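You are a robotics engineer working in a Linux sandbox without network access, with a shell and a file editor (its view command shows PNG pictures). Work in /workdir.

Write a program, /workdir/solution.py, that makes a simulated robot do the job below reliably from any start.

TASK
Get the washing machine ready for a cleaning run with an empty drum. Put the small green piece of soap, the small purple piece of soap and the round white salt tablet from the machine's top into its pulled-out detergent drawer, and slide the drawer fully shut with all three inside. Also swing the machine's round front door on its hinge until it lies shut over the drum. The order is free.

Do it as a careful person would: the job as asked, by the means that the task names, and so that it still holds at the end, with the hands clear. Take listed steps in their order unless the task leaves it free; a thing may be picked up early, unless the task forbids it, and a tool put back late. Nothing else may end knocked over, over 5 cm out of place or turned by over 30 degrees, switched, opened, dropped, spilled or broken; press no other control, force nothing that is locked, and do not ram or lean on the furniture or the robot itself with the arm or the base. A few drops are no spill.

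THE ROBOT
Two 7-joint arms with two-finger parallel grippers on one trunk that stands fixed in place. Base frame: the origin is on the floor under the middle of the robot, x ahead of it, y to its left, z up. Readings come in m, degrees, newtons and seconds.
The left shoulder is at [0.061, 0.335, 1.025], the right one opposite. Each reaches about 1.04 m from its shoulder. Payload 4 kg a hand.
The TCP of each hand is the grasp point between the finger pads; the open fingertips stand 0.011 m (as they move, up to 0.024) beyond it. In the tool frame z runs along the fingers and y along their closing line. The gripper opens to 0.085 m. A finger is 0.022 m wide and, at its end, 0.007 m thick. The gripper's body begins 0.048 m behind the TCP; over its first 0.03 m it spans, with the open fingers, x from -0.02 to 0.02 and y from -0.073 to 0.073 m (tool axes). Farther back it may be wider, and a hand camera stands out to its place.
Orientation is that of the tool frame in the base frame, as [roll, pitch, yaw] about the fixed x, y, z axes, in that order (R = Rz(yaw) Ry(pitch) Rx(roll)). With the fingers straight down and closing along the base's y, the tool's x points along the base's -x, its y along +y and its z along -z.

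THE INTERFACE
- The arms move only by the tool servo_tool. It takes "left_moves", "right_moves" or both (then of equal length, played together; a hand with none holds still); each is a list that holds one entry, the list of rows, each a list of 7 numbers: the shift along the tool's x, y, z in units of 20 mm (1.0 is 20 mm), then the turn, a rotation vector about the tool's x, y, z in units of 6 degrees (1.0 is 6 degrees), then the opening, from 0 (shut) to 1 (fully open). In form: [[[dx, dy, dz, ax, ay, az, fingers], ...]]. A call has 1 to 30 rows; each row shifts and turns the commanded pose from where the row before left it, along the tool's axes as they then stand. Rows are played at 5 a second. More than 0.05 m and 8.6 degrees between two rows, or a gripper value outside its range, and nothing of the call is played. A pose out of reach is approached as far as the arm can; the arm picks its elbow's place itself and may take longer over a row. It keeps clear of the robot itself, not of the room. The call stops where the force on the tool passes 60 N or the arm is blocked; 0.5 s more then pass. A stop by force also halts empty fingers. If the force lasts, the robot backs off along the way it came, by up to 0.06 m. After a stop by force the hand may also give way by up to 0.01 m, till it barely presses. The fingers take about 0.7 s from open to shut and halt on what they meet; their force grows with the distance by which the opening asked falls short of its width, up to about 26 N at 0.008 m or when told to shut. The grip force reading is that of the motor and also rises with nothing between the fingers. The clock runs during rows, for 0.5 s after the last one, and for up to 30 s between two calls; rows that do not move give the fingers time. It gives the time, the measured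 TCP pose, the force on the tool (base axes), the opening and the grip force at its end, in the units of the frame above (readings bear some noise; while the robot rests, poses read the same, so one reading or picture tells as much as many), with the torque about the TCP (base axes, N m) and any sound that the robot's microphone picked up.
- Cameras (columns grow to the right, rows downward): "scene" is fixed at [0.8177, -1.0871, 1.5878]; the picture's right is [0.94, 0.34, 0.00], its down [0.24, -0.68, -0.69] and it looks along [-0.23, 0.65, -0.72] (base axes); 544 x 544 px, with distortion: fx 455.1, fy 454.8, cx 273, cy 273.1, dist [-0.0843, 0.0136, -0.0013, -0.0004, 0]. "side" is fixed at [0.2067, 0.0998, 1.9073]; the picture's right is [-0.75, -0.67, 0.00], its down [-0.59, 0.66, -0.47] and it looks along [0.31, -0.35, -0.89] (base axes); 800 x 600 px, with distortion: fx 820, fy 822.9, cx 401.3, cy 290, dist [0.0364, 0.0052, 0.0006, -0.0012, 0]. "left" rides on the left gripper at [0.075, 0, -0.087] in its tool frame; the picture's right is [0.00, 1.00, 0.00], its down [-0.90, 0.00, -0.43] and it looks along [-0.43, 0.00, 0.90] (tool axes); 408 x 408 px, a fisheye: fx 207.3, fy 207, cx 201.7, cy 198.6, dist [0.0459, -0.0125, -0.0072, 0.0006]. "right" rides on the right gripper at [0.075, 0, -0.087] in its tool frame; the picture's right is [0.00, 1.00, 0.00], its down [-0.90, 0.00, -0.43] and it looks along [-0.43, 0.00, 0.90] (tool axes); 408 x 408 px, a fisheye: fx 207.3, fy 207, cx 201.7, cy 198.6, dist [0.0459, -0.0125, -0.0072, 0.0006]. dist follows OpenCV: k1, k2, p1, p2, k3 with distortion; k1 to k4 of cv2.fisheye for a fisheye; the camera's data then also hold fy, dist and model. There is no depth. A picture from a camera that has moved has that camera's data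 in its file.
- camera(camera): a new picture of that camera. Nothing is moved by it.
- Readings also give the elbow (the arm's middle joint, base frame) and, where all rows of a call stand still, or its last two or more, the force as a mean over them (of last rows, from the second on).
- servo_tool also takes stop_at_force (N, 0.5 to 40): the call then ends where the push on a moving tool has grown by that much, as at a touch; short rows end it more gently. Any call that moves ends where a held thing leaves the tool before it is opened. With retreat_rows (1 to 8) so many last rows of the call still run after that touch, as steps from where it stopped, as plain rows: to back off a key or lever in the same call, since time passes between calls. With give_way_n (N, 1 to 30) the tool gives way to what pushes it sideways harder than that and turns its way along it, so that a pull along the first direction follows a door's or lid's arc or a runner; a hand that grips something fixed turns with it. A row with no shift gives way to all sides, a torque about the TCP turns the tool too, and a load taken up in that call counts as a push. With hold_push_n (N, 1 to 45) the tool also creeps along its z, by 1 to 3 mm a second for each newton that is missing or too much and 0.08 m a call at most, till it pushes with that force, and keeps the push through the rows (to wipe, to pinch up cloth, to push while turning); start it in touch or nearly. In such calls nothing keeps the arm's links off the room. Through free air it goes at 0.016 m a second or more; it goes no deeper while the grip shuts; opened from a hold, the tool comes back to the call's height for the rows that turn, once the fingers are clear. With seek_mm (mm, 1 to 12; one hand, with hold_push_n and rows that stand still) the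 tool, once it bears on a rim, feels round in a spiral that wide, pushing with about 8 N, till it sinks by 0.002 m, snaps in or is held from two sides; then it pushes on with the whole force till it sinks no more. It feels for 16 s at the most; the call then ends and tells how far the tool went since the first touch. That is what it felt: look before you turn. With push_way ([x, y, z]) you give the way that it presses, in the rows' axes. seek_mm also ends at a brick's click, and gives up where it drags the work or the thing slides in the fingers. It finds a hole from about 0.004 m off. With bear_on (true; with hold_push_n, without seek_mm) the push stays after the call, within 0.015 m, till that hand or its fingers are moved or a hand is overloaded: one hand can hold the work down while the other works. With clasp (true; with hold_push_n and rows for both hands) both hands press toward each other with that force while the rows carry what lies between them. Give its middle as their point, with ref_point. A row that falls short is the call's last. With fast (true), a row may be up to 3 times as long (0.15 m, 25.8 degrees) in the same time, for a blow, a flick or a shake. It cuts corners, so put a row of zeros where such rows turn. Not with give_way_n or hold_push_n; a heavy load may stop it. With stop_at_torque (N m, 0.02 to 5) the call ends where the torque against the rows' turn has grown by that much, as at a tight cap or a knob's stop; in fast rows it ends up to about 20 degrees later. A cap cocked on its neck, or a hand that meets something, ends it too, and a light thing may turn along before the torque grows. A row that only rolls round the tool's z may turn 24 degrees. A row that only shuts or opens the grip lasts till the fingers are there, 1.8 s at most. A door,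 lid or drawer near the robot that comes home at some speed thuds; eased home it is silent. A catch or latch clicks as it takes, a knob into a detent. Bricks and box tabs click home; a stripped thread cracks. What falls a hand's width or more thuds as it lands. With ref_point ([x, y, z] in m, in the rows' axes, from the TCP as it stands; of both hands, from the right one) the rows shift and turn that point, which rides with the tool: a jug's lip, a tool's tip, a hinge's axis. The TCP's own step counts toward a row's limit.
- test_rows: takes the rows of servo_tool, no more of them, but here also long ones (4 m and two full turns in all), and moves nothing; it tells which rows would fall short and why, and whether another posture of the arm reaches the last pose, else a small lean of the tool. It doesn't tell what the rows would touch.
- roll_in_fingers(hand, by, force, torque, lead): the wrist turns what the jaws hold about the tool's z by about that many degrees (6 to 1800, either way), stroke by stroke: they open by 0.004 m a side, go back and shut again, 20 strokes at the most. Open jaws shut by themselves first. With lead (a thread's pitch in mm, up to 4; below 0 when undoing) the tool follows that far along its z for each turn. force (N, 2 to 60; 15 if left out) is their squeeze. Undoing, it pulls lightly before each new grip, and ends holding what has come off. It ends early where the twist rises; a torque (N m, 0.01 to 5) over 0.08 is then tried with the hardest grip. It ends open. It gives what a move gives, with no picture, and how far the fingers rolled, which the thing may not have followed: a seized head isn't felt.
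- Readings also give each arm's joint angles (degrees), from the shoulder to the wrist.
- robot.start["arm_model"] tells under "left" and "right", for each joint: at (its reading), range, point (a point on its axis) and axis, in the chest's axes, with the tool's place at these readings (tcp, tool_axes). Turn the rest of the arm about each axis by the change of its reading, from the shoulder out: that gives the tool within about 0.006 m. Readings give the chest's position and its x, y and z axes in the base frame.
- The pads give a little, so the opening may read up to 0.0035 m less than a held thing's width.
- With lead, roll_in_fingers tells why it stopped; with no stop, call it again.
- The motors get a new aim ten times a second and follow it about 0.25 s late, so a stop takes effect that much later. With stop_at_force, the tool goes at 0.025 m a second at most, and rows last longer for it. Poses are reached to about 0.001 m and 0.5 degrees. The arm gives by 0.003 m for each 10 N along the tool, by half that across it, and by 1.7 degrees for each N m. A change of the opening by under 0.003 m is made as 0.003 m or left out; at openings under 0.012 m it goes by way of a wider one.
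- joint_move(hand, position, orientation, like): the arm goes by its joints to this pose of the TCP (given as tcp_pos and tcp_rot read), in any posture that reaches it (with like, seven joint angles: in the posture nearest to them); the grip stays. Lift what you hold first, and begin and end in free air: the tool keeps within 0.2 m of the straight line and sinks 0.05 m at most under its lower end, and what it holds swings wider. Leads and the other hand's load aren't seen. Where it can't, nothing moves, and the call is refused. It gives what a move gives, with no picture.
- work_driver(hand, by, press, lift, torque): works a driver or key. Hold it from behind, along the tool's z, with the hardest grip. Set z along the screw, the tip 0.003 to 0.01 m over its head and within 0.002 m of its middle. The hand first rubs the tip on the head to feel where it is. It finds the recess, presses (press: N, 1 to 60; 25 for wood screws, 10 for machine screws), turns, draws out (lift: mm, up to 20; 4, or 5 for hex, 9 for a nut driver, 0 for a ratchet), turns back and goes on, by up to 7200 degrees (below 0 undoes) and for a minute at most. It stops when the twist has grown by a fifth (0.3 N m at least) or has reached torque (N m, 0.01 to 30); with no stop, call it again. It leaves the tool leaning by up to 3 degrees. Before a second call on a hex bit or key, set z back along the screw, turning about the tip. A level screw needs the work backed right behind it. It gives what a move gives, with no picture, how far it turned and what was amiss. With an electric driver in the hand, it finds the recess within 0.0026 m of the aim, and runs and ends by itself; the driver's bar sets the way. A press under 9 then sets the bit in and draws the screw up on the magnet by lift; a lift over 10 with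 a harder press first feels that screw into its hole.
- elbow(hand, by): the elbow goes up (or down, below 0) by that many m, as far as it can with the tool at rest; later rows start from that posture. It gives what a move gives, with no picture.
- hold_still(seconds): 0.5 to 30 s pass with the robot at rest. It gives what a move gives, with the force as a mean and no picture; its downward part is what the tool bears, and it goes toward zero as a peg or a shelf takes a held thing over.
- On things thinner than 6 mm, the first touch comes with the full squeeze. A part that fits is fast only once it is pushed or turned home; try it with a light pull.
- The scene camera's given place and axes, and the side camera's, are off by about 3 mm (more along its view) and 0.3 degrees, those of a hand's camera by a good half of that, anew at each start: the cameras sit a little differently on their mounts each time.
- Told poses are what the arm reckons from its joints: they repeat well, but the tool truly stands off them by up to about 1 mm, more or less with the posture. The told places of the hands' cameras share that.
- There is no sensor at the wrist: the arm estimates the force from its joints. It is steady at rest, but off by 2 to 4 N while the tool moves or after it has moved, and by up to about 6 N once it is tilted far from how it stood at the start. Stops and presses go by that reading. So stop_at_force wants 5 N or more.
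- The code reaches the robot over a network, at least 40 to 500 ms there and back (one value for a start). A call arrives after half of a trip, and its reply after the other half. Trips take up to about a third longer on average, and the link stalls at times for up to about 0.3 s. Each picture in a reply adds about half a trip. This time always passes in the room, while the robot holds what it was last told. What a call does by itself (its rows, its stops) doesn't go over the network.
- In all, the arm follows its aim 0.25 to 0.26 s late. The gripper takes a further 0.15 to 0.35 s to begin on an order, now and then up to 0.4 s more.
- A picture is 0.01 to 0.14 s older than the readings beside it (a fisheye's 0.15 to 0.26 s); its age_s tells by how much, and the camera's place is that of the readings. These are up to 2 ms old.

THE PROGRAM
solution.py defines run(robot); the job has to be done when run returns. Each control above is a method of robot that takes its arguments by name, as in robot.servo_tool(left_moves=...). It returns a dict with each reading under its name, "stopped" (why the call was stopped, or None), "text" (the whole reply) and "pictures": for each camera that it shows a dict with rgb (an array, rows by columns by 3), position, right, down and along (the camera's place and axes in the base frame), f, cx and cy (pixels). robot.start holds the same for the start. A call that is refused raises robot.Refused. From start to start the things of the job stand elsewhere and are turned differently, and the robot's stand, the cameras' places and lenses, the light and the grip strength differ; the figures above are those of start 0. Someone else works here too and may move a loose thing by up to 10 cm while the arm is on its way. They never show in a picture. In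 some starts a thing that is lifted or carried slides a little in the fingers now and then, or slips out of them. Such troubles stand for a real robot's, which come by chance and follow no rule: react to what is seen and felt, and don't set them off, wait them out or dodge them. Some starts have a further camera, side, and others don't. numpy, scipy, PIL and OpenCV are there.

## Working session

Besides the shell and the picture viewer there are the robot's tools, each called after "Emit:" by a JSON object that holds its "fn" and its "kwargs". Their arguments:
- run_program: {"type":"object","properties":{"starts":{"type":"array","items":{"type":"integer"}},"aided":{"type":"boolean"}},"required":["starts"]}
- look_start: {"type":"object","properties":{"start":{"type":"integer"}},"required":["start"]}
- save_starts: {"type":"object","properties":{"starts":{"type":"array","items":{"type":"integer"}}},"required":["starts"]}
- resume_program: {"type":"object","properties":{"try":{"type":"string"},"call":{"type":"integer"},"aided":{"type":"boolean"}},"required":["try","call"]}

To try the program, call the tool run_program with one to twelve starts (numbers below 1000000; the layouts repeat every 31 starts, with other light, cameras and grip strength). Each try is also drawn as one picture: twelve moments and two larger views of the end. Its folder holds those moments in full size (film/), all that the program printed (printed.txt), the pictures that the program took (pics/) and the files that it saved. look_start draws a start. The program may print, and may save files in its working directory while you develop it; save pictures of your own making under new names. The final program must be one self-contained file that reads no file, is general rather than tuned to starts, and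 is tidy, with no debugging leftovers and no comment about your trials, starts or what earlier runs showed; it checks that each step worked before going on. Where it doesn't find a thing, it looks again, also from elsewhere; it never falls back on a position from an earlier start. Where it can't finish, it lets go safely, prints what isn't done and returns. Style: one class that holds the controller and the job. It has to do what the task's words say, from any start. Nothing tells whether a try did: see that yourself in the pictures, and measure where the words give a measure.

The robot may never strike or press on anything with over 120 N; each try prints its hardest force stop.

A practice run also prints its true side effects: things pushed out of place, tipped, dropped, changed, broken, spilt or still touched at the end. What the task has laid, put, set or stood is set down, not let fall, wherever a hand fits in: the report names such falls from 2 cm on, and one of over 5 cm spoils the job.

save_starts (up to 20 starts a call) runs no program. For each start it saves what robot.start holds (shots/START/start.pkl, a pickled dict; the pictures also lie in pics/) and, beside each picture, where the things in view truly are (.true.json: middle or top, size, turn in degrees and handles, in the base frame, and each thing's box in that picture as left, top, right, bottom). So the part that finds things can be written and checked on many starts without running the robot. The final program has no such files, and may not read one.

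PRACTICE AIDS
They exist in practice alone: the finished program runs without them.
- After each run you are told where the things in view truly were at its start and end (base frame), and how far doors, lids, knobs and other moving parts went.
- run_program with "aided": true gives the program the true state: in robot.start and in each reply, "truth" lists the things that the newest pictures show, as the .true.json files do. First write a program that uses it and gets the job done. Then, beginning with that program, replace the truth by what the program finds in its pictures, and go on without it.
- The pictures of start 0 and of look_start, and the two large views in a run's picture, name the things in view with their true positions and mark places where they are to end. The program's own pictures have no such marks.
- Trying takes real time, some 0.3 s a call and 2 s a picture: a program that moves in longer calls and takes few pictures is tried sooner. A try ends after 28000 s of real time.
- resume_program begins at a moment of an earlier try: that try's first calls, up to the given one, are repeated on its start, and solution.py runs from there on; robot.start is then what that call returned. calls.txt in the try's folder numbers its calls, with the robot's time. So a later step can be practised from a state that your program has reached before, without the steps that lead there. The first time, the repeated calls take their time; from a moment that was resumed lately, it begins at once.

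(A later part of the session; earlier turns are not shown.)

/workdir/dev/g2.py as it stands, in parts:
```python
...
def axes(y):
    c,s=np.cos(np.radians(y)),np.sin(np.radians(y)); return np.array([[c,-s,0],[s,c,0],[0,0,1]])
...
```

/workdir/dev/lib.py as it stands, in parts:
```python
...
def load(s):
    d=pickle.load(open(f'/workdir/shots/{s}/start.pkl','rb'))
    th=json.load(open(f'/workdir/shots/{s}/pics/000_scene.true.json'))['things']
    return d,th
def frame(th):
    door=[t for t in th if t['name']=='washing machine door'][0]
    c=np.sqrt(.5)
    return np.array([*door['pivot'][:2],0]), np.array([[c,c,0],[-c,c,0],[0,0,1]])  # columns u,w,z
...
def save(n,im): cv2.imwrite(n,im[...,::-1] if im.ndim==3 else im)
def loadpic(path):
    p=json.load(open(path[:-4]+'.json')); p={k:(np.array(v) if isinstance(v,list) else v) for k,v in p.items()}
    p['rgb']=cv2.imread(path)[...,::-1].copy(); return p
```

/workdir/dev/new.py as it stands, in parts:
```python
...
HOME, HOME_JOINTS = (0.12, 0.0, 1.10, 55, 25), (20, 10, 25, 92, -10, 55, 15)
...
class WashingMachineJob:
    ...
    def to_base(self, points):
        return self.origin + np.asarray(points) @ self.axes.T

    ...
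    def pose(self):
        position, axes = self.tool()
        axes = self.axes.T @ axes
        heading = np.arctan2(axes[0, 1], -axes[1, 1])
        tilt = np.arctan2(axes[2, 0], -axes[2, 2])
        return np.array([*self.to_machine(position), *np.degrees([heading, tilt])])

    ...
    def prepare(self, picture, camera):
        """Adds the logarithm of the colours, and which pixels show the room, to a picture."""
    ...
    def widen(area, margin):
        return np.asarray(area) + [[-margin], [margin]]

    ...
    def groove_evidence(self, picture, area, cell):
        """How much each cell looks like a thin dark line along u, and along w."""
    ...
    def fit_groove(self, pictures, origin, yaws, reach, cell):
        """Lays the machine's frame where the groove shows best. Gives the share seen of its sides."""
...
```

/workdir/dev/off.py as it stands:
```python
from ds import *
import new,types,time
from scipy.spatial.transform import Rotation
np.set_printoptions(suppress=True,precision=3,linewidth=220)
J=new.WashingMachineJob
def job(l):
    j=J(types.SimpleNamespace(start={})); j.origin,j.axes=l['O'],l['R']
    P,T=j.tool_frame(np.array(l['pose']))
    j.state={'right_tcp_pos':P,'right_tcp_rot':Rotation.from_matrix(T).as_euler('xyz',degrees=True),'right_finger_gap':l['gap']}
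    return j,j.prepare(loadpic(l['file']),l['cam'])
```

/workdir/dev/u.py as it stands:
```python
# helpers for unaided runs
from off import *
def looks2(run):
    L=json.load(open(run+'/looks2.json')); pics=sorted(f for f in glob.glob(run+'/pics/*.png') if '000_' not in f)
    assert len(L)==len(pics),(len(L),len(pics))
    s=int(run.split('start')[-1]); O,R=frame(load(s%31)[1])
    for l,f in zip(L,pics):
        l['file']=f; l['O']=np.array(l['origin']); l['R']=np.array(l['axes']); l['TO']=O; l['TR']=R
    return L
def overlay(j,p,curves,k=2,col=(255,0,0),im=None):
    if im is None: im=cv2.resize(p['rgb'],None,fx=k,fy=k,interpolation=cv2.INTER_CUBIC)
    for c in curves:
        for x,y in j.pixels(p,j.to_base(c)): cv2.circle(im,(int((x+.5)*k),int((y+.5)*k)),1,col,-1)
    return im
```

Emit:
{"fn": "run_program", "kwargs": {"starts": [1016,2017,3029,4107,5150,6263,7311,8422,9538,10647,11755,12866]}}

```text
start 1016: the program ran to its end; ended at 222 s after 116 calls; force stops 0; side effects: none; picture: runs/014_start1016/film.png
truly, at the start (base frame, m): salt tablet middle [0.757, -0.262, 0.858], turned 105.0 degrees; detergent drawer top [0.448, -0.269, 0.72], turned -45.0 degrees; soap end middle [0.71, -0.086, 0.857], turned 117.0 degrees; soap end middle [0.875, -0.301, 0.857], turned -116.0 degrees; detergent drawer middle [0.435, -0.282, 0.748], slid to 0.15 (shut 0.0, open 0.16); washing machine door middle [0.412, -0.422, 0.44], turned to 60.0 degrees (shut 0.0, open 150.0); iron plug middle [0.51, 0.268, 0.948], turned -135.0 degrees; washing machine programme dial middle [0.646, -0.396, 0.765], turned to -0.0 degrees (shut 0.0, open 315.0)
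truly, at the end (base frame, m): salt tablet middle [0.579, -0.201, 0.728], turned 53.0 degrees; soap end middle [0.511, -0.131, 0.727], turned 44.0 degrees; soap end middle [0.546, -0.166, 0.727], turned -136.0 degrees; detergent drawer middle [0.542, -0.175, 0.748], slid to -0.0 (shut 0.0, open 0.16); washing machine door middle [0.625, -0.35, 0.44], turned to -0.0 degrees (shut 0.0, open 150.0); washing machine programme dial middle [0.646, -0.396, 0.765], turned to -0.0 degrees (shut 0.0, open 315.0); iron plug middle [0.51, 0.268, 0.948], turned -135.0 degrees; washing machine plug middle [0.579, -0.338, 0.685], turned -149.0 degrees; washing machine temperature button middle [0.721, -0.462, 0.752], slid to -0.0 (shut 0.0, open 0.003); washing machine start button middle [0.788, -0.528, 0.742], slid to -0.0 (shut 0.0, open 0.003)
truly, parts that move: detergent drawer slides from 0 (shut) to 160 (open) mm: 150 at the start, -0 to 150 on the way, -0 at the end; washing machine door turns from 0 (shut) to 150 (open) degrees: 60 at the start, -0 to 60 on the way, -0 at the end; washing machine programme dial turns from 0 (shut) to 315 (open) degrees: -0 at the start, -0 to -0 on the way, -0 at the end; washing machine temperature button slides from 0 (shut) to 3 (open) mm: -0 at the start, -0 to -0 on the way, -0 at the end; washing machine start button slides from 0 (shut) to 3 (open) mm: -0 at the start, -0 to -0 on the way, -0 at the end; washing machine drum turns from 0 (shut) to 360 (open) degrees: 0 at the start, 0 to 0 on the way, 0 at the end
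load_one: the fingers did not get hold of the purple soap
Done.

start 2017: the program ran to its end; ended at 186 s after 98 calls; force stops 0; side effects: none; picture: runs/014_start2017/film.png
truly, at the start (base frame, m): salt tablet middle [0.511, -0.144, 0.858], turned 80.0 degrees; detergent drawer top [0.448, -0.269, 0.72], turned -45.0 degrees; soap end middle [0.621, -0.182, 0.857], turned -123.0 degrees; soap end middle [0.668, 0.026, 0.857], turned 51.0 degrees; detergent drawer middle [0.436, -0.281, 0.748], slid to 0.15 (shut 0.0, open 0.16); washing machine door middle [0.412, -0.422, 0.44], turned to 60.0 degrees (shut 0.0, open 150.0); washing machine cord middle [0.802, -0.12, 0.83]
truly, at the end (base frame, m): salt tablet middle [0.581, -0.202, 0.728], turned 14.0 degrees; soap end middle [0.515, -0.137, 0.727], turned 135.0 degrees; soap end middle [0.549, -0.169, 0.727], turned -45.0 degrees; detergent drawer middle [0.542, -0.175, 0.748], slid to -0.0 (shut 0.0, open 0.16); washing machine door middle [0.625, -0.35, 0.44], turned to -0.0 degrees (shut 0.0, open 150.0); washing machine programme dial middle [0.646, -0.396, 0.765], turned to -0.0 degrees (shut 0.0, open 315.0); washing machine plug middle [0.579, -0.338, 0.685], turned -149.0 degrees; washing machine temperature button middle [0.721, -0.462, 0.752], slid to -0.0 (shut 0.0, open 0.003); washing machine start button middle [0.788, -0.527, 0.742], slid to -0.0 (shut 0.0, open 0.003)
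truly, parts that move: detergent drawer slides from 0 (shut) to 160 (open) mm: 150 at the start, -0 to 150 on the way, -0 at the end; washing machine door turns from 0 (shut) to 150 (open) degrees: 60 at the start, -0 to 60 on the way, -0 at the end; washing machine programme dial turns from 0 (shut) to 315 (open) degrees: -0 at the start, -0 to -0 on the way, -0 at the end; washing machine temperature button slides from 0 (shut) to 3 (open) mm: -0 at the start, -0 to -0 on the way, -0 at the end; washer tap turns from 0 (shut) to 170 (open) degrees: -0 at the start, -0 to -0 on the way, -0 at the end; washing machine start button slides from 0 (shut) to 3 (open) mm: -0 at the start, -0 to -0 on the way, -0 at the end; washing machine drum turns from 0 (shut) to 360 (open) degrees: 0 at the start, 0 to 0 on the way, 0 at the end
Done.

start 3029: the program ran to its end; ended at 256 s after 128 calls; force stops 0; side effects: none; picture: runs/014_start3029/film.png
truly, at the start (base frame, m): salt tablet middle [0.498, -0.124, 0.858], turned 147.0 degrees; detergent drawer top [0.448, -0.269, 0.72], turned -45.0 degrees; soap end middle [0.585, -0.225, 0.857], turned -36.0 degrees; soap end middle [0.691, 0.067, 0.857], turned -61.0 degrees; detergent drawer middle [0.435, -0.282, 0.748], slid to 0.15 (shut 0.0, open 0.16); washing machine door middle [0.412, -0.422, 0.44], turned to 60.0 degrees (shut 0.0, open 150.0); washing machine programme dial middle [0.646, -0.396, 0.765], turned to -0.0 degrees (shut 0.0, open 315.0); iron plug middle [0.51, 0.268, 0.948], turned -135.0 degrees; washing machine temperature button middle [0.721, -0.462, 0.752], slid to -0.0 (shut 0.0, open 0.003); washing machine start button middle [0.788, -0.528, 0.742], slid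 to -0.0 (shut 0.0, open 0.003)
truly, at the end (base frame, m): salt tablet middle [0.576, -0.182, 0.728], turned 71.0 degrees; soap end middle [0.52, -0.129, 0.727], turned -47.0 degrees; soap end middle [0.549, -0.153, 0.727], turned -137.0 degrees; detergent drawer middle [0.542, -0.175, 0.748], slid to -0.0 (shut 0.0, open 0.16); washing machine door middle [0.625, -0.35, 0.44], turned to -0.0 degrees (shut 0.0, open 150.0); washing machine programme dial middle [0.646, -0.396, 0.765], turned to -0.0 degrees (shut 0.0, open 315.0); iron plug middle [0.51, 0.268, 0.948], turned -135.0 degrees; washing machine plug middle [0.579, -0.338, 0.685], turned -149.0 degrees; washing machine temperature button middle [0.721, -0.462, 0.752], slid to -0.0 (shut 0.0, open 0.003); washing machine start button middle [0.788, -0.528, 0.742], slid to -0.0 (shut 0.0, open 0.003)
truly, parts that move: detergent drawer slides from 0 (shut) to 160 (open) mm: 150 at the start, -0 to 150 on the way, -0 at the end; washing machine door turns from 0 (shut) to 150 (open) degrees: 60 at the start, 0 to 60 on the way, -0 at the end; washing machine programme dial turns from 0 (shut) to 315 (open) degrees: -0 at the start, -0 to -0 on the way, -0 at the end; washing machine temperature button slides from 0 (shut) to 3 (open) mm: -0 at the start, -0 to -0 on the way, -0 at the end; washing machine start button slides from 0 (shut) to 3 (open) mm: -0 at the start, -0 to -0 on the way, -0 at the end; washer tap turns from 0 (shut) to 170 (open) degrees: -0 at the start, -0 to -0 on the way, -0 at the end; washing machine drum turns from 0 (shut) to 360 (open) degrees: 0 at the start, 0 to 0 on the way, 0 at the end
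Not done: the drawer is not shut

start 4107: the program ran to its end; ended at 197 s after 100 calls; force stops 0; side effects: none; picture: runs/014_start4107/film.png
truly, at the start (base frame, m): salt tablet middle [0.505, -0.155, 0.858], turned 118.0 degrees; detergent drawer top [0.448, -0.339, 0.72], turned -45.0 degrees; soap end middle [0.757, -0.098, 0.857], turned 21.0 degrees; soap end middle [0.75, -0.026, 0.857], turned -87.0 degrees; detergent drawer middle [0.436, -0.352, 0.748], slid to 0.15 (shut 0.0, open 0.16); washing machine door middle [0.412, -0.493, 0.44], turned to 60.0 degrees (shut 0.0, open 150.0); iron plug middle [0.51, 0.197, 0.948], turned -135.0 degrees; washing machine cord middle [0.802, -0.191, 0.83]; washing machine programme dial middle [0.646, -0.467, 0.765], turned to -0.0 degrees (shut 0.0, open 315.0)
truly, at the end (base frame, m): salt tablet middle [0.581, -0.278, 0.728], turned 51.0 degrees; soap end middle [0.515, -0.211, 0.727], turned -45.0 degrees; soap end middle [0.545, -0.24, 0.727], turned -133.0 degrees; detergent drawer middle [0.542, -0.246, 0.748], slid to -0.0 (shut 0.0, open 0.16); washing machine door middle [0.625, -0.421, 0.44], turned to -0.0 degrees (shut 0.0, open 150.0); washing machine programme dial middle [0.646, -0.467, 0.765], turned to -0.0 degrees (shut 0.0, open 315.0); iron plug middle [0.51, 0.197, 0.948], turned -135.0 degrees; washing machine plug middle [0.579, -0.409, 0.685], turned -149.0 degrees; washing machine temperature button middle [0.721, -0.533, 0.752], slid to -0.0 (shut 0.0, open 0.003); washing machine start button middle [0.788, -0.598, 0.742], slid to -0.0 (shut 0.0, open 0.003)
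truly, parts that move: detergent drawer slides from 0 (shut) to 160 (open) mm: 150 at the start, -0 to 153.3 on the way, -0 at the end; washing machine door turns from 0 (shut) to 150 (open) degrees: 60 at the start, -0 to 60 on the way, -0 at the end; washing machine programme dial turns from 0 (shut) to 315 (open) degrees: -0 at the start, -0 to -0 on the way, -0 at the end; washing machine temperature button slides from 0 (shut) to 3 (open) mm: -0 at the start, -0 to -0 on the way, -0 at the end; washer tap turns from 0 (shut) to 170 (open) degrees: -0 at the start, -0 to -0 on the way, -0 at the end; washing machine start button slides from 0 (shut) to 3 (open) mm: -0 at the start, -0 to -0 on the way, -0 at the end; washing machine drum turns from 0 (shut) to 360 (open) degrees: 0 at the start, 0 to 0 on the way, 0 at the end
Done.

start 5150: the program ran to its end; ended at 214 s after 108 calls; force stops 0; side effects: none; picture: runs/014_start5150/film.png
truly, at the start (base frame, m): salt tablet middle [0.704, -0.016, 0.858], turned 164.0 degrees; detergent drawer top [0.484, -0.233, 0.72], turned -45.0 degrees; soap end middle [0.713, 0.064, 0.857], turned -59.0 degrees; soap end middle [1.007, -0.287, 0.857], turned 6.0 degrees; detergent drawer middle [0.471, -0.246, 0.748], slid to 0.15 (shut 0.0, open 0.16); washing machine door middle [0.447, -0.387, 0.44], turned to 60.0 degrees (shut 0.0, open 150.0); iron plug middle [0.546, 0.303, 0.948], turned -135.0 degrees; washing machine programme dial middle [0.681, -0.361, 0.765], turned to -0.0 degrees (shut 0.0, open 315.0)
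truly, at the end (base frame, m): salt tablet middle [0.614, -0.165, 0.728], turned 89.0 degrees; soap end middle [0.543, -0.094, 0.727], turned -45.0 degrees; soap end middle [0.579, -0.13, 0.727], turned -46.0 degrees; detergent drawer middle [0.577, -0.14, 0.748], slid to -0.0 (shut 0.0, open 0.16); washing machine door middle [0.66, -0.314, 0.44], turned to -0.0 degrees (shut 0.0, open 150.0); iron plug middle [0.546, 0.303, 0.948], turned -135.0 degrees; washing machine programme dial middle [0.681, -0.361, 0.765], turned to -0.0 degrees (shut 0.0, open 315.0); washing machine plug middle [0.614, -0.303, 0.685], turned -149.0 degrees; washing machine temperature button middle [0.757, -0.427, 0.752], slid to -0.0 (shut 0.0, open 0.003); washing machine start button middle [0.823, -0.492, 0.742], slid to -0.0 (shut 0.0, open 0.003)
truly, parts that move: detergent drawer slides from 0 (shut) to 160 (open) mm: 150 at the start, -0 to 150 on the way, -0 at the end; washing machine door turns from 0 (shut) to 150 (open) degrees: 60 at the start, -0 to 60 on the way, -0 at the end; washing machine programme dial turns from 0 (shut) to 315 (open) degrees: -0 at the start, -0 to -0 on the way, -0 at the end; washing machine temperature button slides from 0 (shut) to 3 (open) mm: -0 at the start, -0 to -0 on the way, -0 at the end; washer tap turns from 0 (shut) to 170 (open) degrees: -0 at the start, -0 to -0 on the way, -0 at the end; washing machine start button slides from 0 (shut) to 3 (open) mm: -0 at the start, -0 to -0 on the way, -0 at the end; washing machine drum turns from 0 (shut) to 360 (open) degrees: 0 at the start, 0 to 0 on the way, 0 at the end
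Done.

start 6263: the program ran to its end; ended at 234 s after 98 calls; force stops 0; side effects: none; picture: runs/014_start6263/film.png
truly, at the start (base frame, m): salt tablet middle [0.767, -0.071, 0.858], turned -12.0 degrees; detergent drawer top [0.519, -0.269, 0.72], turned -45.0 degrees; soap end middle [0.734, 0.064, 0.857], turned -174.0 degrees; soap end middle [0.679, -0.201, 0.857], turned -25.0 degrees; detergent drawer middle [0.506, -0.282, 0.748], slid to 0.15 (shut 0.0, open 0.16); washing machine door middle [0.483, -0.422, 0.44], turned to 60.0 degrees (shut 0.0, open 150.0); iron plug middle [0.581, 0.268, 0.948], turned -135.0 degrees
truly, at the end (base frame, m): salt tablet middle [0.583, -0.134, 0.728], turned -78.0 degrees; soap end middle [0.618, -0.167, 0.727], turned 135.0 degrees; soap end middle [0.653, -0.203, 0.727], turned -45.0 degrees; detergent drawer middle [0.612, -0.175, 0.748], slid to -0.0 (shut 0.0, open 0.16); washing machine door middle [0.696, -0.35, 0.44], turned to -0.0 degrees (shut 0.0, open 150.0); iron plug middle [0.581, 0.268, 0.948], turned -135.0 degrees; washing machine programme dial middle [0.717, -0.396, 0.765], turned to -0.0 degrees (shut 0.0, open 315.0); washing machine plug middle [0.65, -0.338, 0.685], turned -149.0 degrees; washing machine temperature button middle [0.792, -0.462, 0.752], slid to -0.0 (shut 0.0, open 0.003); washing machine start button middle [0.858, -0.528, 0.742], slid to -0.0 (shut 0.0, open 0.003)
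truly, parts that move: detergent drawer slides from 0 (shut) to 160 (open) mm: 150 at the start, -0 to 150 on the way, -0 at the end; washing machine door turns from 0 (shut) to 150 (open) degrees: 60 at the start, -0 to 60 on the way, -0 at the end; washing machine programme dial turns from 0 (shut) to 315 (open) degrees: -0 at the start, -0 to -0 on the way, -0 at the end; washing machine temperature button slides from 0 (shut) to 3 (open) mm: -0 at the start, -0 to -0 on the way, -0 at the end; washing machine start button slides from 0 (shut) to 3 (open) mm: -0 at the start, -0 to -0 on the way, -0 at the end; washing machine drum turns from 0 (shut) to 360 (open) degrees: 0 at the start, 0 to 0 on the way, 0 at the end
Done.

start 7311: the program ran to its end; ended at 196 s after 99 calls; force stops 0; side effects: none; picture: runs/014_start7311/film.png
truly, at the start (base frame, m): salt tablet middle [0.673, -0.089, 0.858], turned -18.0 degrees; detergent drawer top [0.519, -0.269, 0.72], turned -45.0 degrees; soap end middle [0.716, -0.146, 0.857], turned 148.0 degrees; soap end middle [0.812, 0.021, 0.857], turned 47.0 degrees; detergent drawer middle [0.506, -0.281, 0.748], slid to 0.15 (shut 0.0, open 0.16); washing machine door middle [0.483, -0.422, 0.44], turned to 60.0 degrees (shut 0.0, open 150.0); iron plug middle [0.581, 0.268, 0.948], turned -135.0 degrees; washing machine programme dial middle [0.717, -0.396, 0.765], turned to -0.0 degrees (shut 0.0, open 315.0)
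truly, at the end (base frame, m): salt tablet middle [0.652, -0.204, 0.728], turned -86.0 degrees; soap end middle [0.584, -0.137, 0.727], turned 136.0 degrees; soap end middle [0.619, -0.171, 0.727], turned -45.0 degrees; detergent drawer middle [0.612, -0.175, 0.748], slid to -0.0 (shut 0.0, open 0.16); washing machine door middle [0.696, -0.35, 0.44], turned to -0.0 degrees (shut 0.0, open 150.0); washing machine programme dial middle [0.717, -0.396, 0.765], turned to -0.0 degrees (shut 0.0, open 315.0); washing machine plug middle [0.65, -0.338, 0.685], turned -149.0 degrees; washing machine temperature button middle [0.792, -0.462, 0.752], slid to -0.0 (shut 0.0, open 0.003); iron plug middle [0.581, 0.268, 0.948], turned -135.0 degrees; washing machine start button middle [0.859, -0.527, 0.742], slid to -0.0 (shut 0.0, open 0.003)
truly, parts that move: detergent drawer slides from 0 (shut) to 160 (open) mm: 150 at the start, -0 to 150 on the way, -0 at the end; washing machine door turns from 0 (shut) to 150 (open) degrees: 60 at the start, -0 to 60 on the way, -0 at the end; washing machine programme dial turns from 0 (shut) to 315 (open) degrees: -0 at the start, -0 to -0 on the way, -0 at the end; washing machine temperature button slides from 0 (shut) to 3 (open) mm: -0 at the start, -0 to -0 on the way, -0 at the end; washing machine start button slides from 0 (shut) to 3 (open) mm: -0 at the start, -0 to -0 on the way, -0 at the end; washing machine drum turns from 0 (shut) to 360 (open) degrees: 0 at the start, 0 to 0 on the way, 0 at the end
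Done.

start 8422: the program ran to its end; ended at 263 s after 144 calls; force stops 0; side effects: none; picture: runs/014_start8422/film.png
truly, at the start (base frame, m): salt tablet middle [0.703, -0.103, 0.858], turned 141.0 degrees; detergent drawer top [0.448, -0.269, 0.72], turned -45.0 degrees; soap end middle [0.822, -0.327, 0.857], turned -174.0 degrees; soap end middle [0.948, -0.141, 0.857], turned -176.0 degrees; detergent drawer middle [0.435, -0.282, 0.748], slid to 0.15 (shut 0.0, open 0.16); washing machine door middle [0.412, -0.422, 0.44], turned to 60.0 degrees (shut 0.0, open 150.0); iron plug middle [0.51, 0.268, 0.948], turned -135.0 degrees; washing machine programme dial middle [0.646, -0.396, 0.765], turned to -0.0 degrees (shut 0.0, open 315.0); washing machine temperature button middle [0.721, -0.462, 0.752], slid to -0.0 (shut 0.0, open 0.003); washing machine plug middle [0.579, -0.338, 0.685], turned -149.0 degrees; washing machine start button middle [0.788, -0.528, 0.742], slid to -0.0 (shut 0.0, open 0.003)
truly, at the end (base frame, m): salt tablet middle [0.58, -0.201, 0.728], turned 71.0 degrees; soap end middle [0.511, -0.132, 0.727], turned 134.0 degrees; soap end middle [0.544, -0.165, 0.727], turned 135.0 degrees; detergent drawer middle [0.542, -0.175, 0.748], slid to -0.0 (shut 0.0, open 0.16); washing machine door middle [0.625, -0.35, 0.44], turned to -0.0 degrees (shut 0.0, open 150.0); iron plug middle [0.51, 0.268, 0.948], turned -135.0 degrees; washing machine programme dial middle [0.646, -0.396, 0.765], turned to -0.0 degrees (shut 0.0, open 315.0); washing machine plug middle [0.579, -0.338, 0.685], turned -149.0 degrees; washing machine temperature button middle [0.721, -0.462, 0.752], slid to -0.0 (shut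 0.0, open 0.003); washing machine start button middle [0.788, -0.528, 0.742], slid to -0.0 (shut 0.0, open 0.003)
truly, parts that move: detergent drawer slides from 0 (shut) to 160 (open) mm: 150 at the start, -0 to 150.1 on the way, -0 at the end; washing machine door turns from 0 (shut) to 150 (open) degrees: 60 at the start, -0 to 60 on the way, -0 at the end; washing machine programme dial turns from 0 (shut) to 315 (open) degrees: -0 at the start, -0 to -0 on the way, -0 at the end; washing machine temperature button slides from 0 (shut) to 3 (open) mm: -0 at the start, -0 to -0 on the way, -0 at the end; washing machine start button slides from 0 (shut) to 3 (open) mm: -0 at the start, -0 to -0 on the way, -0 at the end; washer tap turns from 0 (shut) to 170 (open) degrees: -0 at the start, -0 to -0 on the way, -0 at the end; washing machine drum turns from 0 (shut) to 360 (open) degrees: 0 at the start, 0 to 0 on the way, 0 at the end
load_one: the thing slipped out of the fingers
load_one: the thing slipped out of the fingers
Done.

start 9538: the program ran to its end; ended at 231 s after 111 calls; force stops 0; side effects: none; picture: runs/014_start9538/film.png
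truly, at the start (base frame, m): salt tablet middle [0.703, -0.103, 0.858], turned 141.0 degrees; detergent drawer top [0.448, -0.269, 0.72], turned -45.0 degrees; soap end middle [0.822, -0.327, 0.857], turned -174.0 degrees; soap end middle [0.948, -0.141, 0.857], turned -176.0 degrees; detergent drawer middle [0.435, -0.282, 0.748], slid to 0.15 (shut 0.0, open 0.16); washing machine door middle [0.412, -0.422, 0.44], turned to 60.0 degrees (shut 0.0, open 150.0); iron plug middle [0.51, 0.268, 0.948], turned -135.0 degrees; washing machine programme dial middle [0.646, -0.396, 0.765], turned to -0.0 degrees (shut 0.0, open 315.0)
truly, at the end (base frame, m): salt tablet middle [0.582, -0.204, 0.728], turned 72.0 degrees; soap end middle [0.513, -0.136, 0.727], turned 135.0 degrees; soap end middle [0.547, -0.171, 0.727], turned 135.0 degrees; detergent drawer middle [0.542, -0.175, 0.748], slid to -0.0 (shut 0.0, open 0.16); washing machine door middle [0.625, -0.35, 0.44], turned to -0.0 degrees (shut 0.0, open 150.0); washing machine programme dial middle [0.646, -0.396, 0.765], turned to -0.0 degrees (shut 0.0, open 315.0); iron plug middle [0.51, 0.268, 0.948], turned -135.0 degrees; washing machine plug middle [0.579, -0.338, 0.685], turned -149.0 degrees; washing machine temperature button middle [0.721, -0.462, 0.752], slid to -0.0 (shut 0.0, open 0.003); washing machine start button middle [0.788, -0.528, 0.742], slid to -0.0 (shut 0.0, open 0.003)
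truly, parts that move: detergent drawer slides from 0 (shut) to 160 (open) mm: 150 at the start, -0 to 150 on the way, -0 at the end; washing machine door turns from 0 (shut) to 150 (open) degrees: 60 at the start, -0 to 60 on the way, -0 at the end; washing machine programme dial turns from 0 (shut) to 315 (open) degrees: -0 at the start, -0 to -0 on the way, -0 at the end; washing machine temperature button slides from 0 (shut) to 3 (open) mm: -0 at the start, -0 to -0 on the way, -0 at the end; washer tap turns from 0 (shut) to 170 (open) degrees: -0 at the start, -0 to -0 on the way, -0 at the end; washing machine start button slides from 0 (shut) to 3 (open) mm: -0 at the start, -0 to -0 on the way, -0 at the end; washing machine drum turns from 0 (shut) to 360 (open) degrees: 0 at the start, 0 to 0 on the way, 0 at the end
Done.

start 10647: the program ran to its end; ended at 260 s after 121 calls; force stops 0; side effects: none; picture: runs/014_start10647/film.png
truly, at the start (base frame, m): salt tablet middle [0.795, -0.342, 0.858], turned 82.0 degrees; detergent drawer top [0.519, -0.339, 0.72], turned -45.0 degrees; soap end middle [0.778, -0.093, 0.857], turned -68.0 degrees; soap end middle [0.861, -0.473, 0.857], turned -68.0 degrees; detergent drawer middle [0.506, -0.352, 0.748], slid to 0.15 (shut 0.0, open 0.16); washing machine door middle [0.483, -0.493, 0.44], turned to 60.0 degrees (shut 0.0, open 150.0); iron plug middle [0.581, 0.197, 0.948], turned -135.0 degrees; washing machine programme dial middle [0.717, -0.467, 0.765], turned to -0.0 degrees (shut 0.0, open 315.0); washing machine cord middle [0.872, -0.191, 0.83]; washing machine plug middle [0.65, -0.409, 0.685], turned -149.0 degrees
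truly, at the end (base frame, m): salt tablet middle [0.656, -0.279, 0.728], turned 60.0 degrees; soap end middle [0.586, -0.209, 0.727], turned -45.0 degrees; soap end middle [0.62, -0.241, 0.727], turned -134.0 degrees; detergent drawer middle [0.612, -0.246, 0.748], slid to -0.0 (shut 0.0, open 0.16); washing machine door middle [0.696, -0.421, 0.44], turned to -0.0 degrees (shut 0.0, open 150.0); washing machine programme dial middle [0.717, -0.467, 0.765], turned to -0.0 degrees (shut 0.0, open 315.0); washing machine plug middle [0.65, -0.409, 0.685], turned -149.0 degrees; washing machine temperature button middle [0.792, -0.533, 0.752], slid to -0.0 (shut 0.0, open 0.003); iron plug middle [0.581, 0.197, 0.948], turned -135.0 degrees; washing machine start button middle [0.859, -0.598, 0.742], slid to -0.0 (shut 0.0, open 0.003)
truly, parts that move: detergent drawer slides from 0 (shut) to 160 (open) mm: 150 at the start, -0 to 150 on the way, -0 at the end; washing machine door turns from 0 (shut) to 150 (open) degrees: 60 at the start, 0 to 60 on the way, -0 at the end; washing machine programme dial turns from 0 (shut) to 315 (open) degrees: -0 at the start, -0 to -0 on the way, -0 at the end; washing machine temperature button slides from 0 (shut) to 3 (open) mm: -0 at the start, -0 to -0 on the way, -0 at the end; washing machine start button slides from 0 (shut) to 3 (open) mm: -0 at the start, -0 to -0 on the way, -0 at the end; washer tap turns from 0 (shut) to 170 (open) degrees: -0 at the start, -0 to -0 on the way, -0 at the end; washing machine drum turns from 0 (shut) to 360 (open) degrees: 0 at the start, 0 to 0 on the way, 0 at the end
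load_one: the purple soap is not where it was seen
Done.

start 11755: the program ran to its end; ended at 276 s after 125 calls; force stops 0; side effects: none; picture: runs/014_start11755/film.png
truly, at the start (base frame, m): salt tablet middle [0.819, 0.142, 0.858], turned -98.0 degrees; detergent drawer top [0.519, -0.269, 0.72], turned -45.0 degrees; soap end middle [0.89, 0.098, 0.857], turned 63.0 degrees; soap end middle [0.855, 0.031, 0.857], turned 95.0 degrees; detergent drawer middle [0.506, -0.281, 0.748], slid to 0.15 (shut 0.0, open 0.16); washing machine door middle [0.483, -0.422, 0.44], turned to 60.0 degrees (shut 0.0, open 150.0); iron plug middle [0.581, 0.268, 0.948], turned -135.0 degrees
truly, at the end (base frame, m): salt tablet middle [0.585, -0.14, 0.728], turned 165.0 degrees; soap end middle [0.619, -0.173, 0.727], turned -45.0 degrees; soap end middle [0.654, -0.207, 0.727], turned 45.0 degrees; detergent drawer middle [0.612, -0.175, 0.748], slid to -0.0 (shut 0.0, open 0.16); washing machine door middle [0.696, -0.35, 0.44], turned to -0.0 degrees (shut 0.0, open 150.0); washing machine programme dial middle [0.717, -0.396, 0.765], turned to -0.0 degrees (shut 0.0, open 315.0); washing machine plug middle [0.65, -0.338, 0.685], turned -149.0 degrees; washing machine temperature button middle [0.792, -0.462, 0.752], slid to -0.0 (shut 0.0, open 0.003); iron plug middle [0.581, 0.268, 0.948], turned -135.0 degrees
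truly, parts that move: detergent drawer slides from 0 (shut) to 160 (open) mm: 150 at the start, -0 to 150.3 on the way, -0 at the end; washing machine door turns from 0 (shut) to 150 (open) degrees: 60 at the start, -0 to 60 on the way, -0 at the end; washing machine programme dial turns from 0 (shut) to 315 (open) degrees: -0 at the start, -0 to -0 on the way, -0 at the end; washing machine temperature button slides from 0 (shut) to 3 (open) mm: -0 at the start, -0 to -0 on the way, -0 at the end; washer tap turns from 0 (shut) to 170 (open) degrees: -0 at the start, -0 to -0 on the way, -0 at the end; washing machine start button slides from 0 (shut) to 3 (open) mm: -0 at the start, -0 to -0 on the way, -0 at the end; washing machine drum turns from 0 (shut) to 360 (open) degrees: 0 at the start, 0 to 0 on the way, 0 at the end
Done.

start 12866: the program ran to its end; ended at 197 s after 101 calls; force stops 0; side effects: none; picture: runs/014_start12866/film.png
truly, at the start (base frame, m): salt tablet middle [0.767, -0.071, 0.858], turned -12.0 degrees; detergent drawer top [0.519, -0.269, 0.72], turned -45.0 degrees; soap end middle [0.734, 0.064, 0.857], turned -174.0 degrees; soap end middle [0.679, -0.201, 0.857], turned -25.0 degrees; detergent drawer middle [0.506, -0.282, 0.748], slid to 0.15 (shut 0.0, open 0.16); washing machine door middle [0.483, -0.422, 0.44], turned to 60.0 degrees (shut 0.0, open 150.0); iron plug middle [0.581, 0.268, 0.948], turned -135.0 degrees
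truly, at the end (base frame, m): salt tablet middle [0.582, -0.134, 0.728], turned -79.0 degrees; soap end middle [0.614, -0.166, 0.727], turned 135.0 degrees; soap end middle [0.649, -0.201, 0.727], turned -46.0 degrees; detergent drawer middle [0.612, -0.175, 0.748], slid to -0.0 (shut 0.0, open 0.16); washing machine door middle [0.696, -0.35, 0.44], turned to -0.0 degrees (shut 0.0, open 150.0); iron plug middle [0.581, 0.268, 0.948], turned -135.0 degrees; washing machine programme dial middle [0.717, -0.396, 0.765], turned to -0.0 degrees (shut 0.0, open 315.0); washing machine plug middle [0.65, -0.338, 0.685], turned -149.0 degrees; washing machine temperature button middle [0.792, -0.462, 0.752], slid to -0.0 (shut 0.0, open 0.003); washing machine start button middle [0.858, -0.528, 0.742], slid to -0.0 (shut 0.0, open 0.003)
truly, parts that move: detergent drawer slides from 0 (shut) to 160 (open) mm: 150 at the start, -0 to 150 on the way, -0 at the end; washing machine door turns from 0 (shut) to 150 (open) degrees: 60 at the start, -0 to 60 on the way, -0 at the end; washing machine programme dial turns from 0 (shut) to 315 (open) degrees: -0 at the start, -0 to -0 on the way, -0 at the end; washing machine temperature button slides from 0 (shut) to 3 (open) mm: -0 at the start, -0 to -0 on the way, -0 at the end; washing machine start button slides from 0 (shut) to 3 (open) mm: -0 at the start, -0 to -0 on the way, -0 at the end; washer tap turns from 0 (shut) to 170 (open) degrees: -0 at the start, -0 to -0 on the way, -0 at the end; washing machine drum turns from 0 (shut) to 360 (open) degrees: 0 at the start, 0 to 0 on the way, 0 at the end
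Done.
```

```bash
cd /workdir/dev; ls ../runs/014_start3029/pics | head -20; head -20 ../runs/014_start3029/calls.txt | cut -c1-250; cat ds.py | head -40; cat ../runs/014_start3029/pics/$(ls ../runs/014_start3029/pics | grep -v ^000 | grep json | head -1)
```

```text
000_left.json
000_left.png
000_right.json
000_right.png
000_scene.json
000_scene.png
000_side.json
000_side.png
008_right.json
008_right.png
012_right.json
012_right.png
016_right.json
016_right.png
019_right.json
019_right.png
023_right.json
023_right.png
027_right.json
027_right.png
1 5.7 s servo_tool
2 12.6 s servo_tool
3 15.1 s joint_move
4 16.1 s servo_tool
5 17.3 s hold_still
6 17.6 s camera
7 20.8 s servo_tool
8 22.0 s hold_still
9 22.3 s camera
10 24.9 s servo_tool
11 26.2 s hold_still
12 26.4 s camera
13 29.6 s servo_tool
14 30.9 s hold_still
15 31.1 s camera
16 34.2 s servo_tool
17 35.5 s hold_still
18 35.7 s camera
19 39.3 s servo_tool
20 40.6 s hold_still
import json,glob,os,numpy as np
from lib import *
def looks(run):
    L=json.load(open(run+'/looks.json')); pics=sorted(f for f in glob.glob(run+'/pics/*.png') if '000_' not in f)
    assert len(L)==len(pics),(len(L),len(pics))
    s=int(run.split('start')[-1]); O,R=frame(load(s%31)[1])
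    for l,f in zip(L,pics):
        l['file']=f; l['O']=O; l['R']=R; it={}
        for t in l['truth']:
            if t['name'] in('salt tablet','soap end'):
                n='tablet' if t['name'][1]=='a' else 'green' if t['size'][0]>0.04 else 'purple'
                it[n]=np.array([*((np.array(t['centre'])-O)@R),t['yaw']+45,t['tilt']])
        l['items']=it
    return L
RUNS=sorted(glob.glob('/workdir/runs/00[45]_*'))
{"position": [0.5696, -0.2787, 1.211], "right": [0.1751, -0.9845, 0.0001], "down": [-0.9844, -0.1751, 0.0136], "along": [-0.0134, -0.0025, -0.9999], "f": 207.3, "cx": 201.7, "cy": 198.6, "fy": 207.0, "dist": [0.0459, -0.0125, -0.0072, 0.0006], "model": "fisheye", "age_s": 0.205}
```

```bash
cd /workdir/dev; cat lib.py | head -50; cat > cl.py <<'E'
# helpers for clean runs (no log): rebuild the tool pose from the camera's
from off import *
def truth_frame(run):
    return frame(load(int(run.split('start')[-1])%31)[1])
def cjob(f,mount,gap=0.085):
    p=loadpic(f); C=np.array([p['right'],p['down'],p['along']]).T
    T=C@mount[1].T; P=p['position']-T@mount[0]
    j=J(types.SimpleNamespace(start={}))
    j.state={'right_tcp_pos':P,'right_tcp_rot':Rotation.from_matrix(T).as_euler('xyz',degrees=True),'right_finger_gap':gap}
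    return j,j.prepare(p,'right')
a=np.radians(25.5)
MOUNT=(np.array([0.075,0,-0.087]),np.array([[0,1,0],[-np.cos(a),0,-np.sin(a)],[-np.sin(a),0,np.cos(a)]]).T)
def rpics(run): return sorted(f for f in glob.glob(run+'/pics/*_right.png') if '000_' not in f)
def rect(G,z=0.85,n=25):
    cs=[(G[0,0],G[0,1]),(G[1,0],G[0,1]),(G[1,0],G[1,1]),(G[0,0],G[1,1])]
    return [np.linspace([*cs[i],z],[*cs[(i+1)%4],z],n) for i in range(4)]
def err(j,TO,TR): return np.r_[(j.to_base([0.04,0,0])-TO-TR@[0.04,0,0])@TR[:,:2]*1000,np.degrees(np.arctan2(j.axes[1,0],j.axes[0,0])-np.arctan2(TR[1,0],TR[0,0]))]
E
cat > t9.py <<'E'
from cl import *
from u import overlay
import sys
run='/workdir/runs/'+sys.argv[1]; TO,TR=truth_frame(run)
fs=rpics(run)[:3]; ps=[]; ims=[]
O,R=TO+[0.01,0.01,0],TR
for f in fs:
    j,p=cjob(f,MOUNT); ps.append(p); j.origin,j.axes=O,R
    for reach,turns,cell in ((0.09,np.arange(-4,5),0.003),(0.024,np.arange(-1,1.1,.25),0.001)):
        yaw=np.degrees(np.arctan2(j.axes[1,0],j.axes[0,0])); sh=j.fit_groove(ps,j.origin,yaw+turns,reach,cell); print(err(j,TO,TR),sh)
    O,R=j.origin,j.axes
    im=overlay(j,p,rect(new.GROOVE),k=2); j.origin,j.axes=TO,TR; ims.append(overlay(j,p,rect(new.GROOVE),k=2,col=(0,255,0),im=im))
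save('m.png',np.hstack(ims[:2]))
E
python t9.py 014_start3029
```

```text
import pickle, json, os, numpy as np, cv2
def load(s):
    d=pickle.load(open(f'/workdir/shots/{s}/start.pkl','rb'))
    th=json.load(open(f'/workdir/shots/{s}/pics/000_scene.true.json'))['things']
    return d,th
def frame(th):
    door=[t for t in th if t['name']=='washing machine door'][0]
    c=np.sqrt(.5)
    return np.array([*door['pivot'][:2],0]), np.array([[c,c,0],[-c,c,0],[0,0,1]])  # columns u,w,z
def proj(p,P):
    P=np.asarray(P,float); d=P-np.asarray(p['position'])
    x=d@np.asarray(p['right']); y=d@np.asarray(p['down']); z=d@np.asarray(p['along'])
    k=p['dist']
    if p['model']=='fisheye':
        r=np.hypot(x,y)+1e-12; t=np.arctan2(r,z); t2=t*t
        td=t*(1+t2*(k[0]+t2*(k[1]+t2*(k[2]+t2*k[3]))))
        a=x/r*td; b=y/r*td; ok=t<1.2
    else:
        ok=z>0.05; z=np.where(ok,z,1); x=x/z;y=y/z; r2=x*x+y*y; ok&=r2<1.5
        g=1+r2*(k[0]+r2*(k[1]+r2*k[4]))
        a=x*g+2*k[2]*x*y+k[3]*(r2+2*x*x); b=y*g+k[2]*(r2+2*y*y)+2*k[3]*x*y
    uv=np.stack([a*p['f']+p['cx'],b*p['fy']+p['cy']],-1)
    return np.where(ok[...,None],uv,-1e4)
def ray(p,uv):
    uv=np.asarray(uv,float).reshape(-1,1,2)
    K=np.array([[p['f'],0,p['cx']],[0,p['fy'],p['cy']],[0,0,1]])
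    if p['model']=='fisheye': n=cv2.fisheye.undistortPoints(uv,K,np.array(p['dist'],float))
    else: n=cv2.undistortPoints(uv,K,np.array(p['dist'],float))
    n=n.reshape(-1,2)
    r=n[:,:1]*np.array(p['right'])+n[:,1:]*np.array(p['down'])+np.array(p['along'])
    return r/np.linalg.norm(r,axis=1,keepdims=True)
def ortho(p,O,R,o,a,b,na,nb,res):
    A,B=np.meshgrid(np.arange(na)*res,np.arange(nb)*res)
    P=np.asarray(o)+A[...,None]*np.asarray(a)+B[...,None]*np.asarray(b)
    uv=proj(p,O+P@R.T).astype(np.float32)
    im=cv2.remap(p['rgb'],uv[...,0],uv[...,1],cv2.INTER_CUBIC)
    h,w=p['rgb'].shape[:2]
    ok=(uv[...,0]>0)&(uv[...,1]>0)&(uv[...,0]<w-1)&(uv[...,1]<h-1)
    return im,ok
def grid(im,a0,b0,sa,sb,res,step=0.05):
    im=im.copy(); h,w=im.shape[:2]
    for v in np.arange(-2,2,step):
        x=int(round((v-a0)*sa/res)); y=int(round((v-b0)*sb/res))
        if 0<=x<w:
            im[::6,x]=(255,0,0); cv2.putText(im,'%.2f'%v,(x+1,10),0,0.35,(255,255,0),1)
        if 0<=y<h:
            im[y,::6]=(255,0,0); cv2.putText(im,'%.2f'%v,(0,y-1),0,0.35,(255,255,0),1)
    return im
def save(n,im): cv2.imwrite(n,im[...,::-1] if im.ndim==3 else im)
def loadpic(path):
[-9.162  4.602 -1.   ] [0.396 0.    0.301 0.263]
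[-11.099   7.471  -1.25 ] [0.463 0.    0.288 0.368]
[-11.165   4.472  -1.25 ] [0.428 0.001 0.268 0.291]
[-15.593  18.959  -2.25 ] [0.207 0.138 0.306 0.322]
[-3.642  2.302 -0.25 ] [1.068 0.003 0.775 0.265]
[-11.3    17.775  -1.25 ] [0.056 0.617 0.504 0.775]
```

View /workdir/dev/m.png

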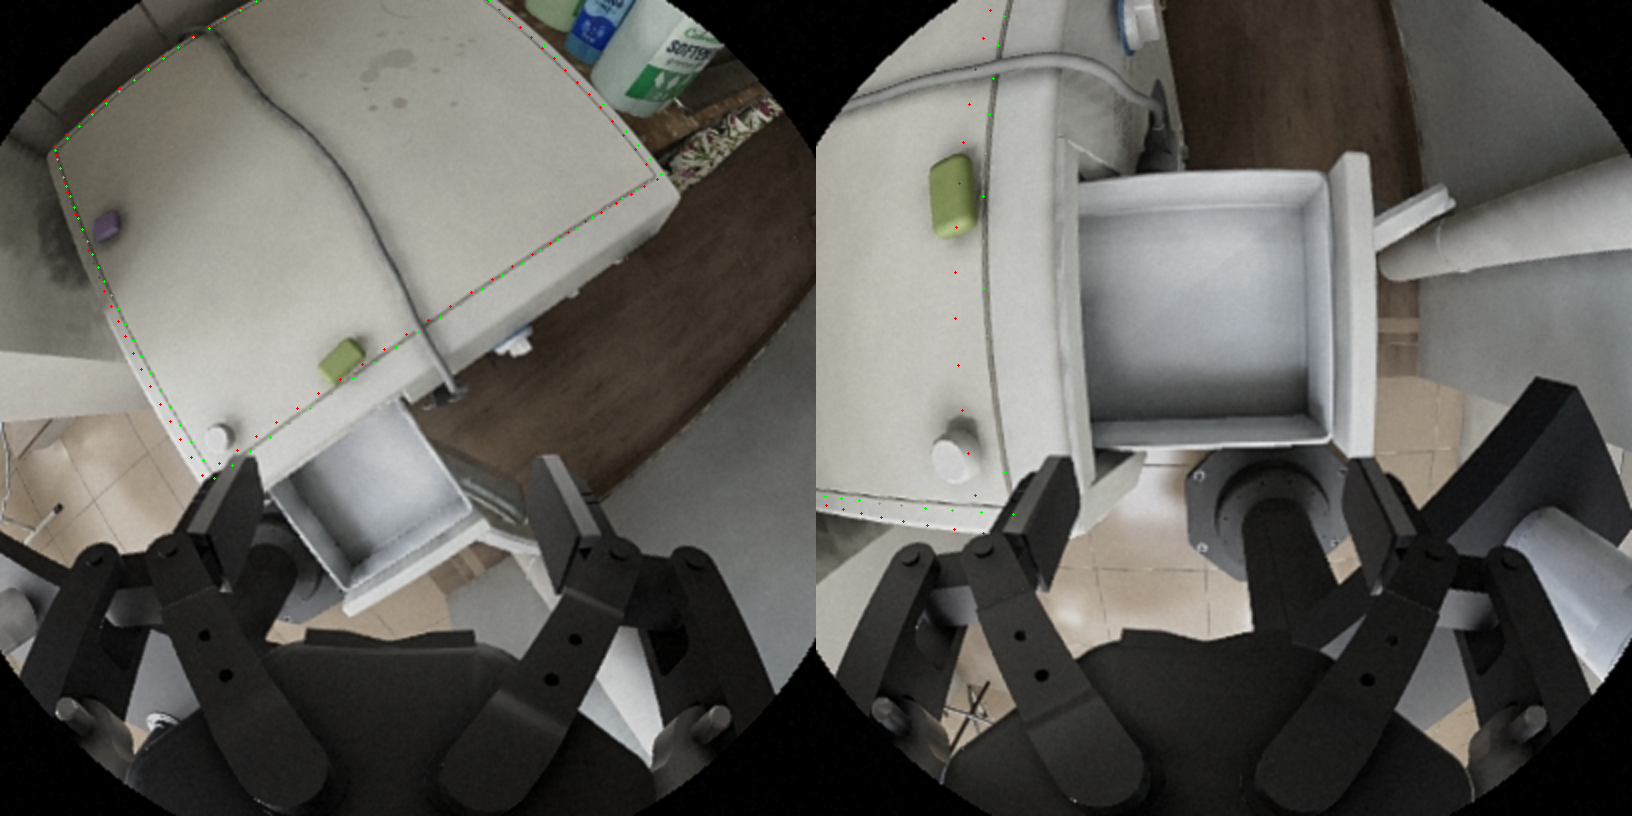

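```bash
cd /workdir/dev; cat > t10.py <<'E'
from cl import *
from multiprocessing import Pool
from scipy import ndimage
G=new.GROOVE
def f(run):
    TO,TR=truth_frame(run); fs=rpics(run)
    if not fs: return None
    j,p=cjob(fs[0],MOUNT); j.origin,j.axes=TO,TR
    ps=j.pose()
    if np.linalg.norm(ps[:3]-new.HOME[:3])>0.06: return None
    m=0.02; eu,ew=j.groove_evidence(p,j.widen(G,m),0.001); L,D=np.round((G[1]-G[0])*1000).astype(int)
    def pk(a):
        a=ndimage.gaussian_filter1d(a,1); return (a.argmax()-20 if a.max()>0.15 else np.nan)
    o=[]
    for a,b in((40,180),(330,500)): o.append(pk(eu[:41,20+a:20+b].mean(1)))
    for a,b in((20,200),(200,400)): o.append(pk(eu[D:D+41,20+a:20+b].mean(1)))
    for a,b in((30,200),(250,450)): o.append(pk(ew[20+a:20+b,:41].mean(0)))
    for a,b in((20,150),(150,300)): o.append(pk(ew[20+a:20+b,L:L+41].mean(0)))
    return run[-14:],np.array(o,float)
with Pool() as P: rs=[r for r in P.map(f,sorted(glob.glob('/workdir/runs/0*_start*'))) if r]
print('front l/r, back l/r, left near/far, right near/far')
for r in rs[-45:]: print(*r)
A=np.array([r[1] for r in rs]); print(len(A)); print(np.nanmean(A,0)); print(np.nanstd(A,0)); print(np.isnan(A).mean(0))
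E
python t10.py
```

```text
front l/r, back l/r, left near/far, right near/far
ns/010_start70 [-1.  0. -9. -8.  5.  4. 17. 19.]
ns/010_start77 [-3. -3. 12. 11.  2.  1. -2. 19.]
ns/010_start84 [ 3.  3. 19. 19. -3. -2. 18. 19.]
ns/010_start91 [ 1.  2. 19. 19.  0. -1. 16. 19.]
ns/010_start96 [-1. -2. 15. 14.  2.  2.  3.  3.]
s/011_start101 [-2. -2. 12. 12.  0.  0. 14. 15.]
s/011_start102 [-1. -2. 16. 15.  2.  3.  2.  2.]
s/011_start110 [ 1.  0. 16. 16.  2.  3.  2.  3.]
s/011_start118 [ 1.  2. 15. 14.  3.  3. -1. 19.]
s/011_start121 [-2.  0. 14. 14.  3.  2. 19. 19.]
s/011_start139 [ 2. -1. 19. nan -1.  0. 13. 17.]
s/011_start158 [ 1.  1. nan nan -1. -2. 19. 19.]
ns/011_start99 [ 0.  1. 19. 19. -2. -3. 18. 19.]
s/012_start187 [ -3.  -4. -10. -10.  -2.  -1.  15.  16.]
s/012_start188 [-2. -2. 13. 13.  1.  1. 19. 19.]
s/012_start191 [-1. -2. 17. 15.  0.  0. 19. 19.]
s/012_start193 [ 2.  2. 19. 19.  1.  0. 19. 19.]
s/012_start196 [ 1.  1. 19. 19.  0. -1. 19. 19.]
s/012_start197 [ 3.  3. 19. 19.  0.  0. 19. 19.]
s/012_start198 [ 2.  1. 19. 19.  0.  0. 18. 19.]
s/012_start202 [-1. -1. 12. 12.  4.  4. 15. 19.]
s/012_start204 [ 1.  2. 19. 18.  1.  0. 14. 19.]
s/012_start205 [-1. -1. 12. 12.  6.  6. 19. 19.]
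s/012_start206 [-1.  0. 13. 13.  0. -1. 14. 17.]
s/012_start207 [-1. -1. 17. 16.  1.  1. 19. 19.]
s/013_start186 [ 0.  0. 19. 19. -3. -3. -1. 19.]
s/013_start190 [-3. -3. 17. 16.  0.  0.  4.  4.]
s/013_start208 [-2. -3. 15. nan  1.  1.  1.  0.]
s/013_start209 [-1. -2. 16. 15.  0.  1. 19. 19.]
s/013_start210 [-5. -4. 12. 12. -1. -1. 19. 19.]
s/013_start212 [-3. -3. 13. 12.  1.  2. -1. 19.]
s/013_start215 [ 3.  3. 17. 16.  1.  0. 13. 18.]
s/013_start216 [-2. -2. 13. nan  0. -1. 15. 19.]
/014_start1016 [-1. -1. 12. 12.  2.  3. 14. 19.]
014_start10647 [ 2.  3. 19. nan  0. -1.  5.  5.]
014_start11755 [-1.  0. 18. 19.  1.  0.  5.  5.]
014_start12866 [-1. -2. 16. 14.  2.  3. 16. 19.]
/014_start2017 [ 2.  2. nan nan  0.  0.  3.  3.]
/014_start3029 [ 2.  1. 14. 13.  1.  1. 12. 15.]
/014_start4107 [-2. -2. 15. 15.  2.  2. 19.  2.]
/014_start5150 [-1. -2. 12. 12. -1. -1. 13. 19.]
/014_start6263 [ 1.  1. 19. 19.  0. -1. 19. 19.]
/014_start7311 [-1.  0. 14. 15.  1.  1.  0. 19.]
/014_start8422 [-1.  0. 12. 12. -2. -2. 12. 14.]
/014_start9538 [ 0.  1. 19. 19. -2. -4. 19. 19.]
62
[-0.403 -0.5   14.373 14.218  0.694  0.629 12.403 15.21 ]
[1.896 1.982 6.324 5.335 1.863 2.142 7.25  6.538]
[0.    0.    0.048 0.113 0.    0.    0.    0.   ]
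```

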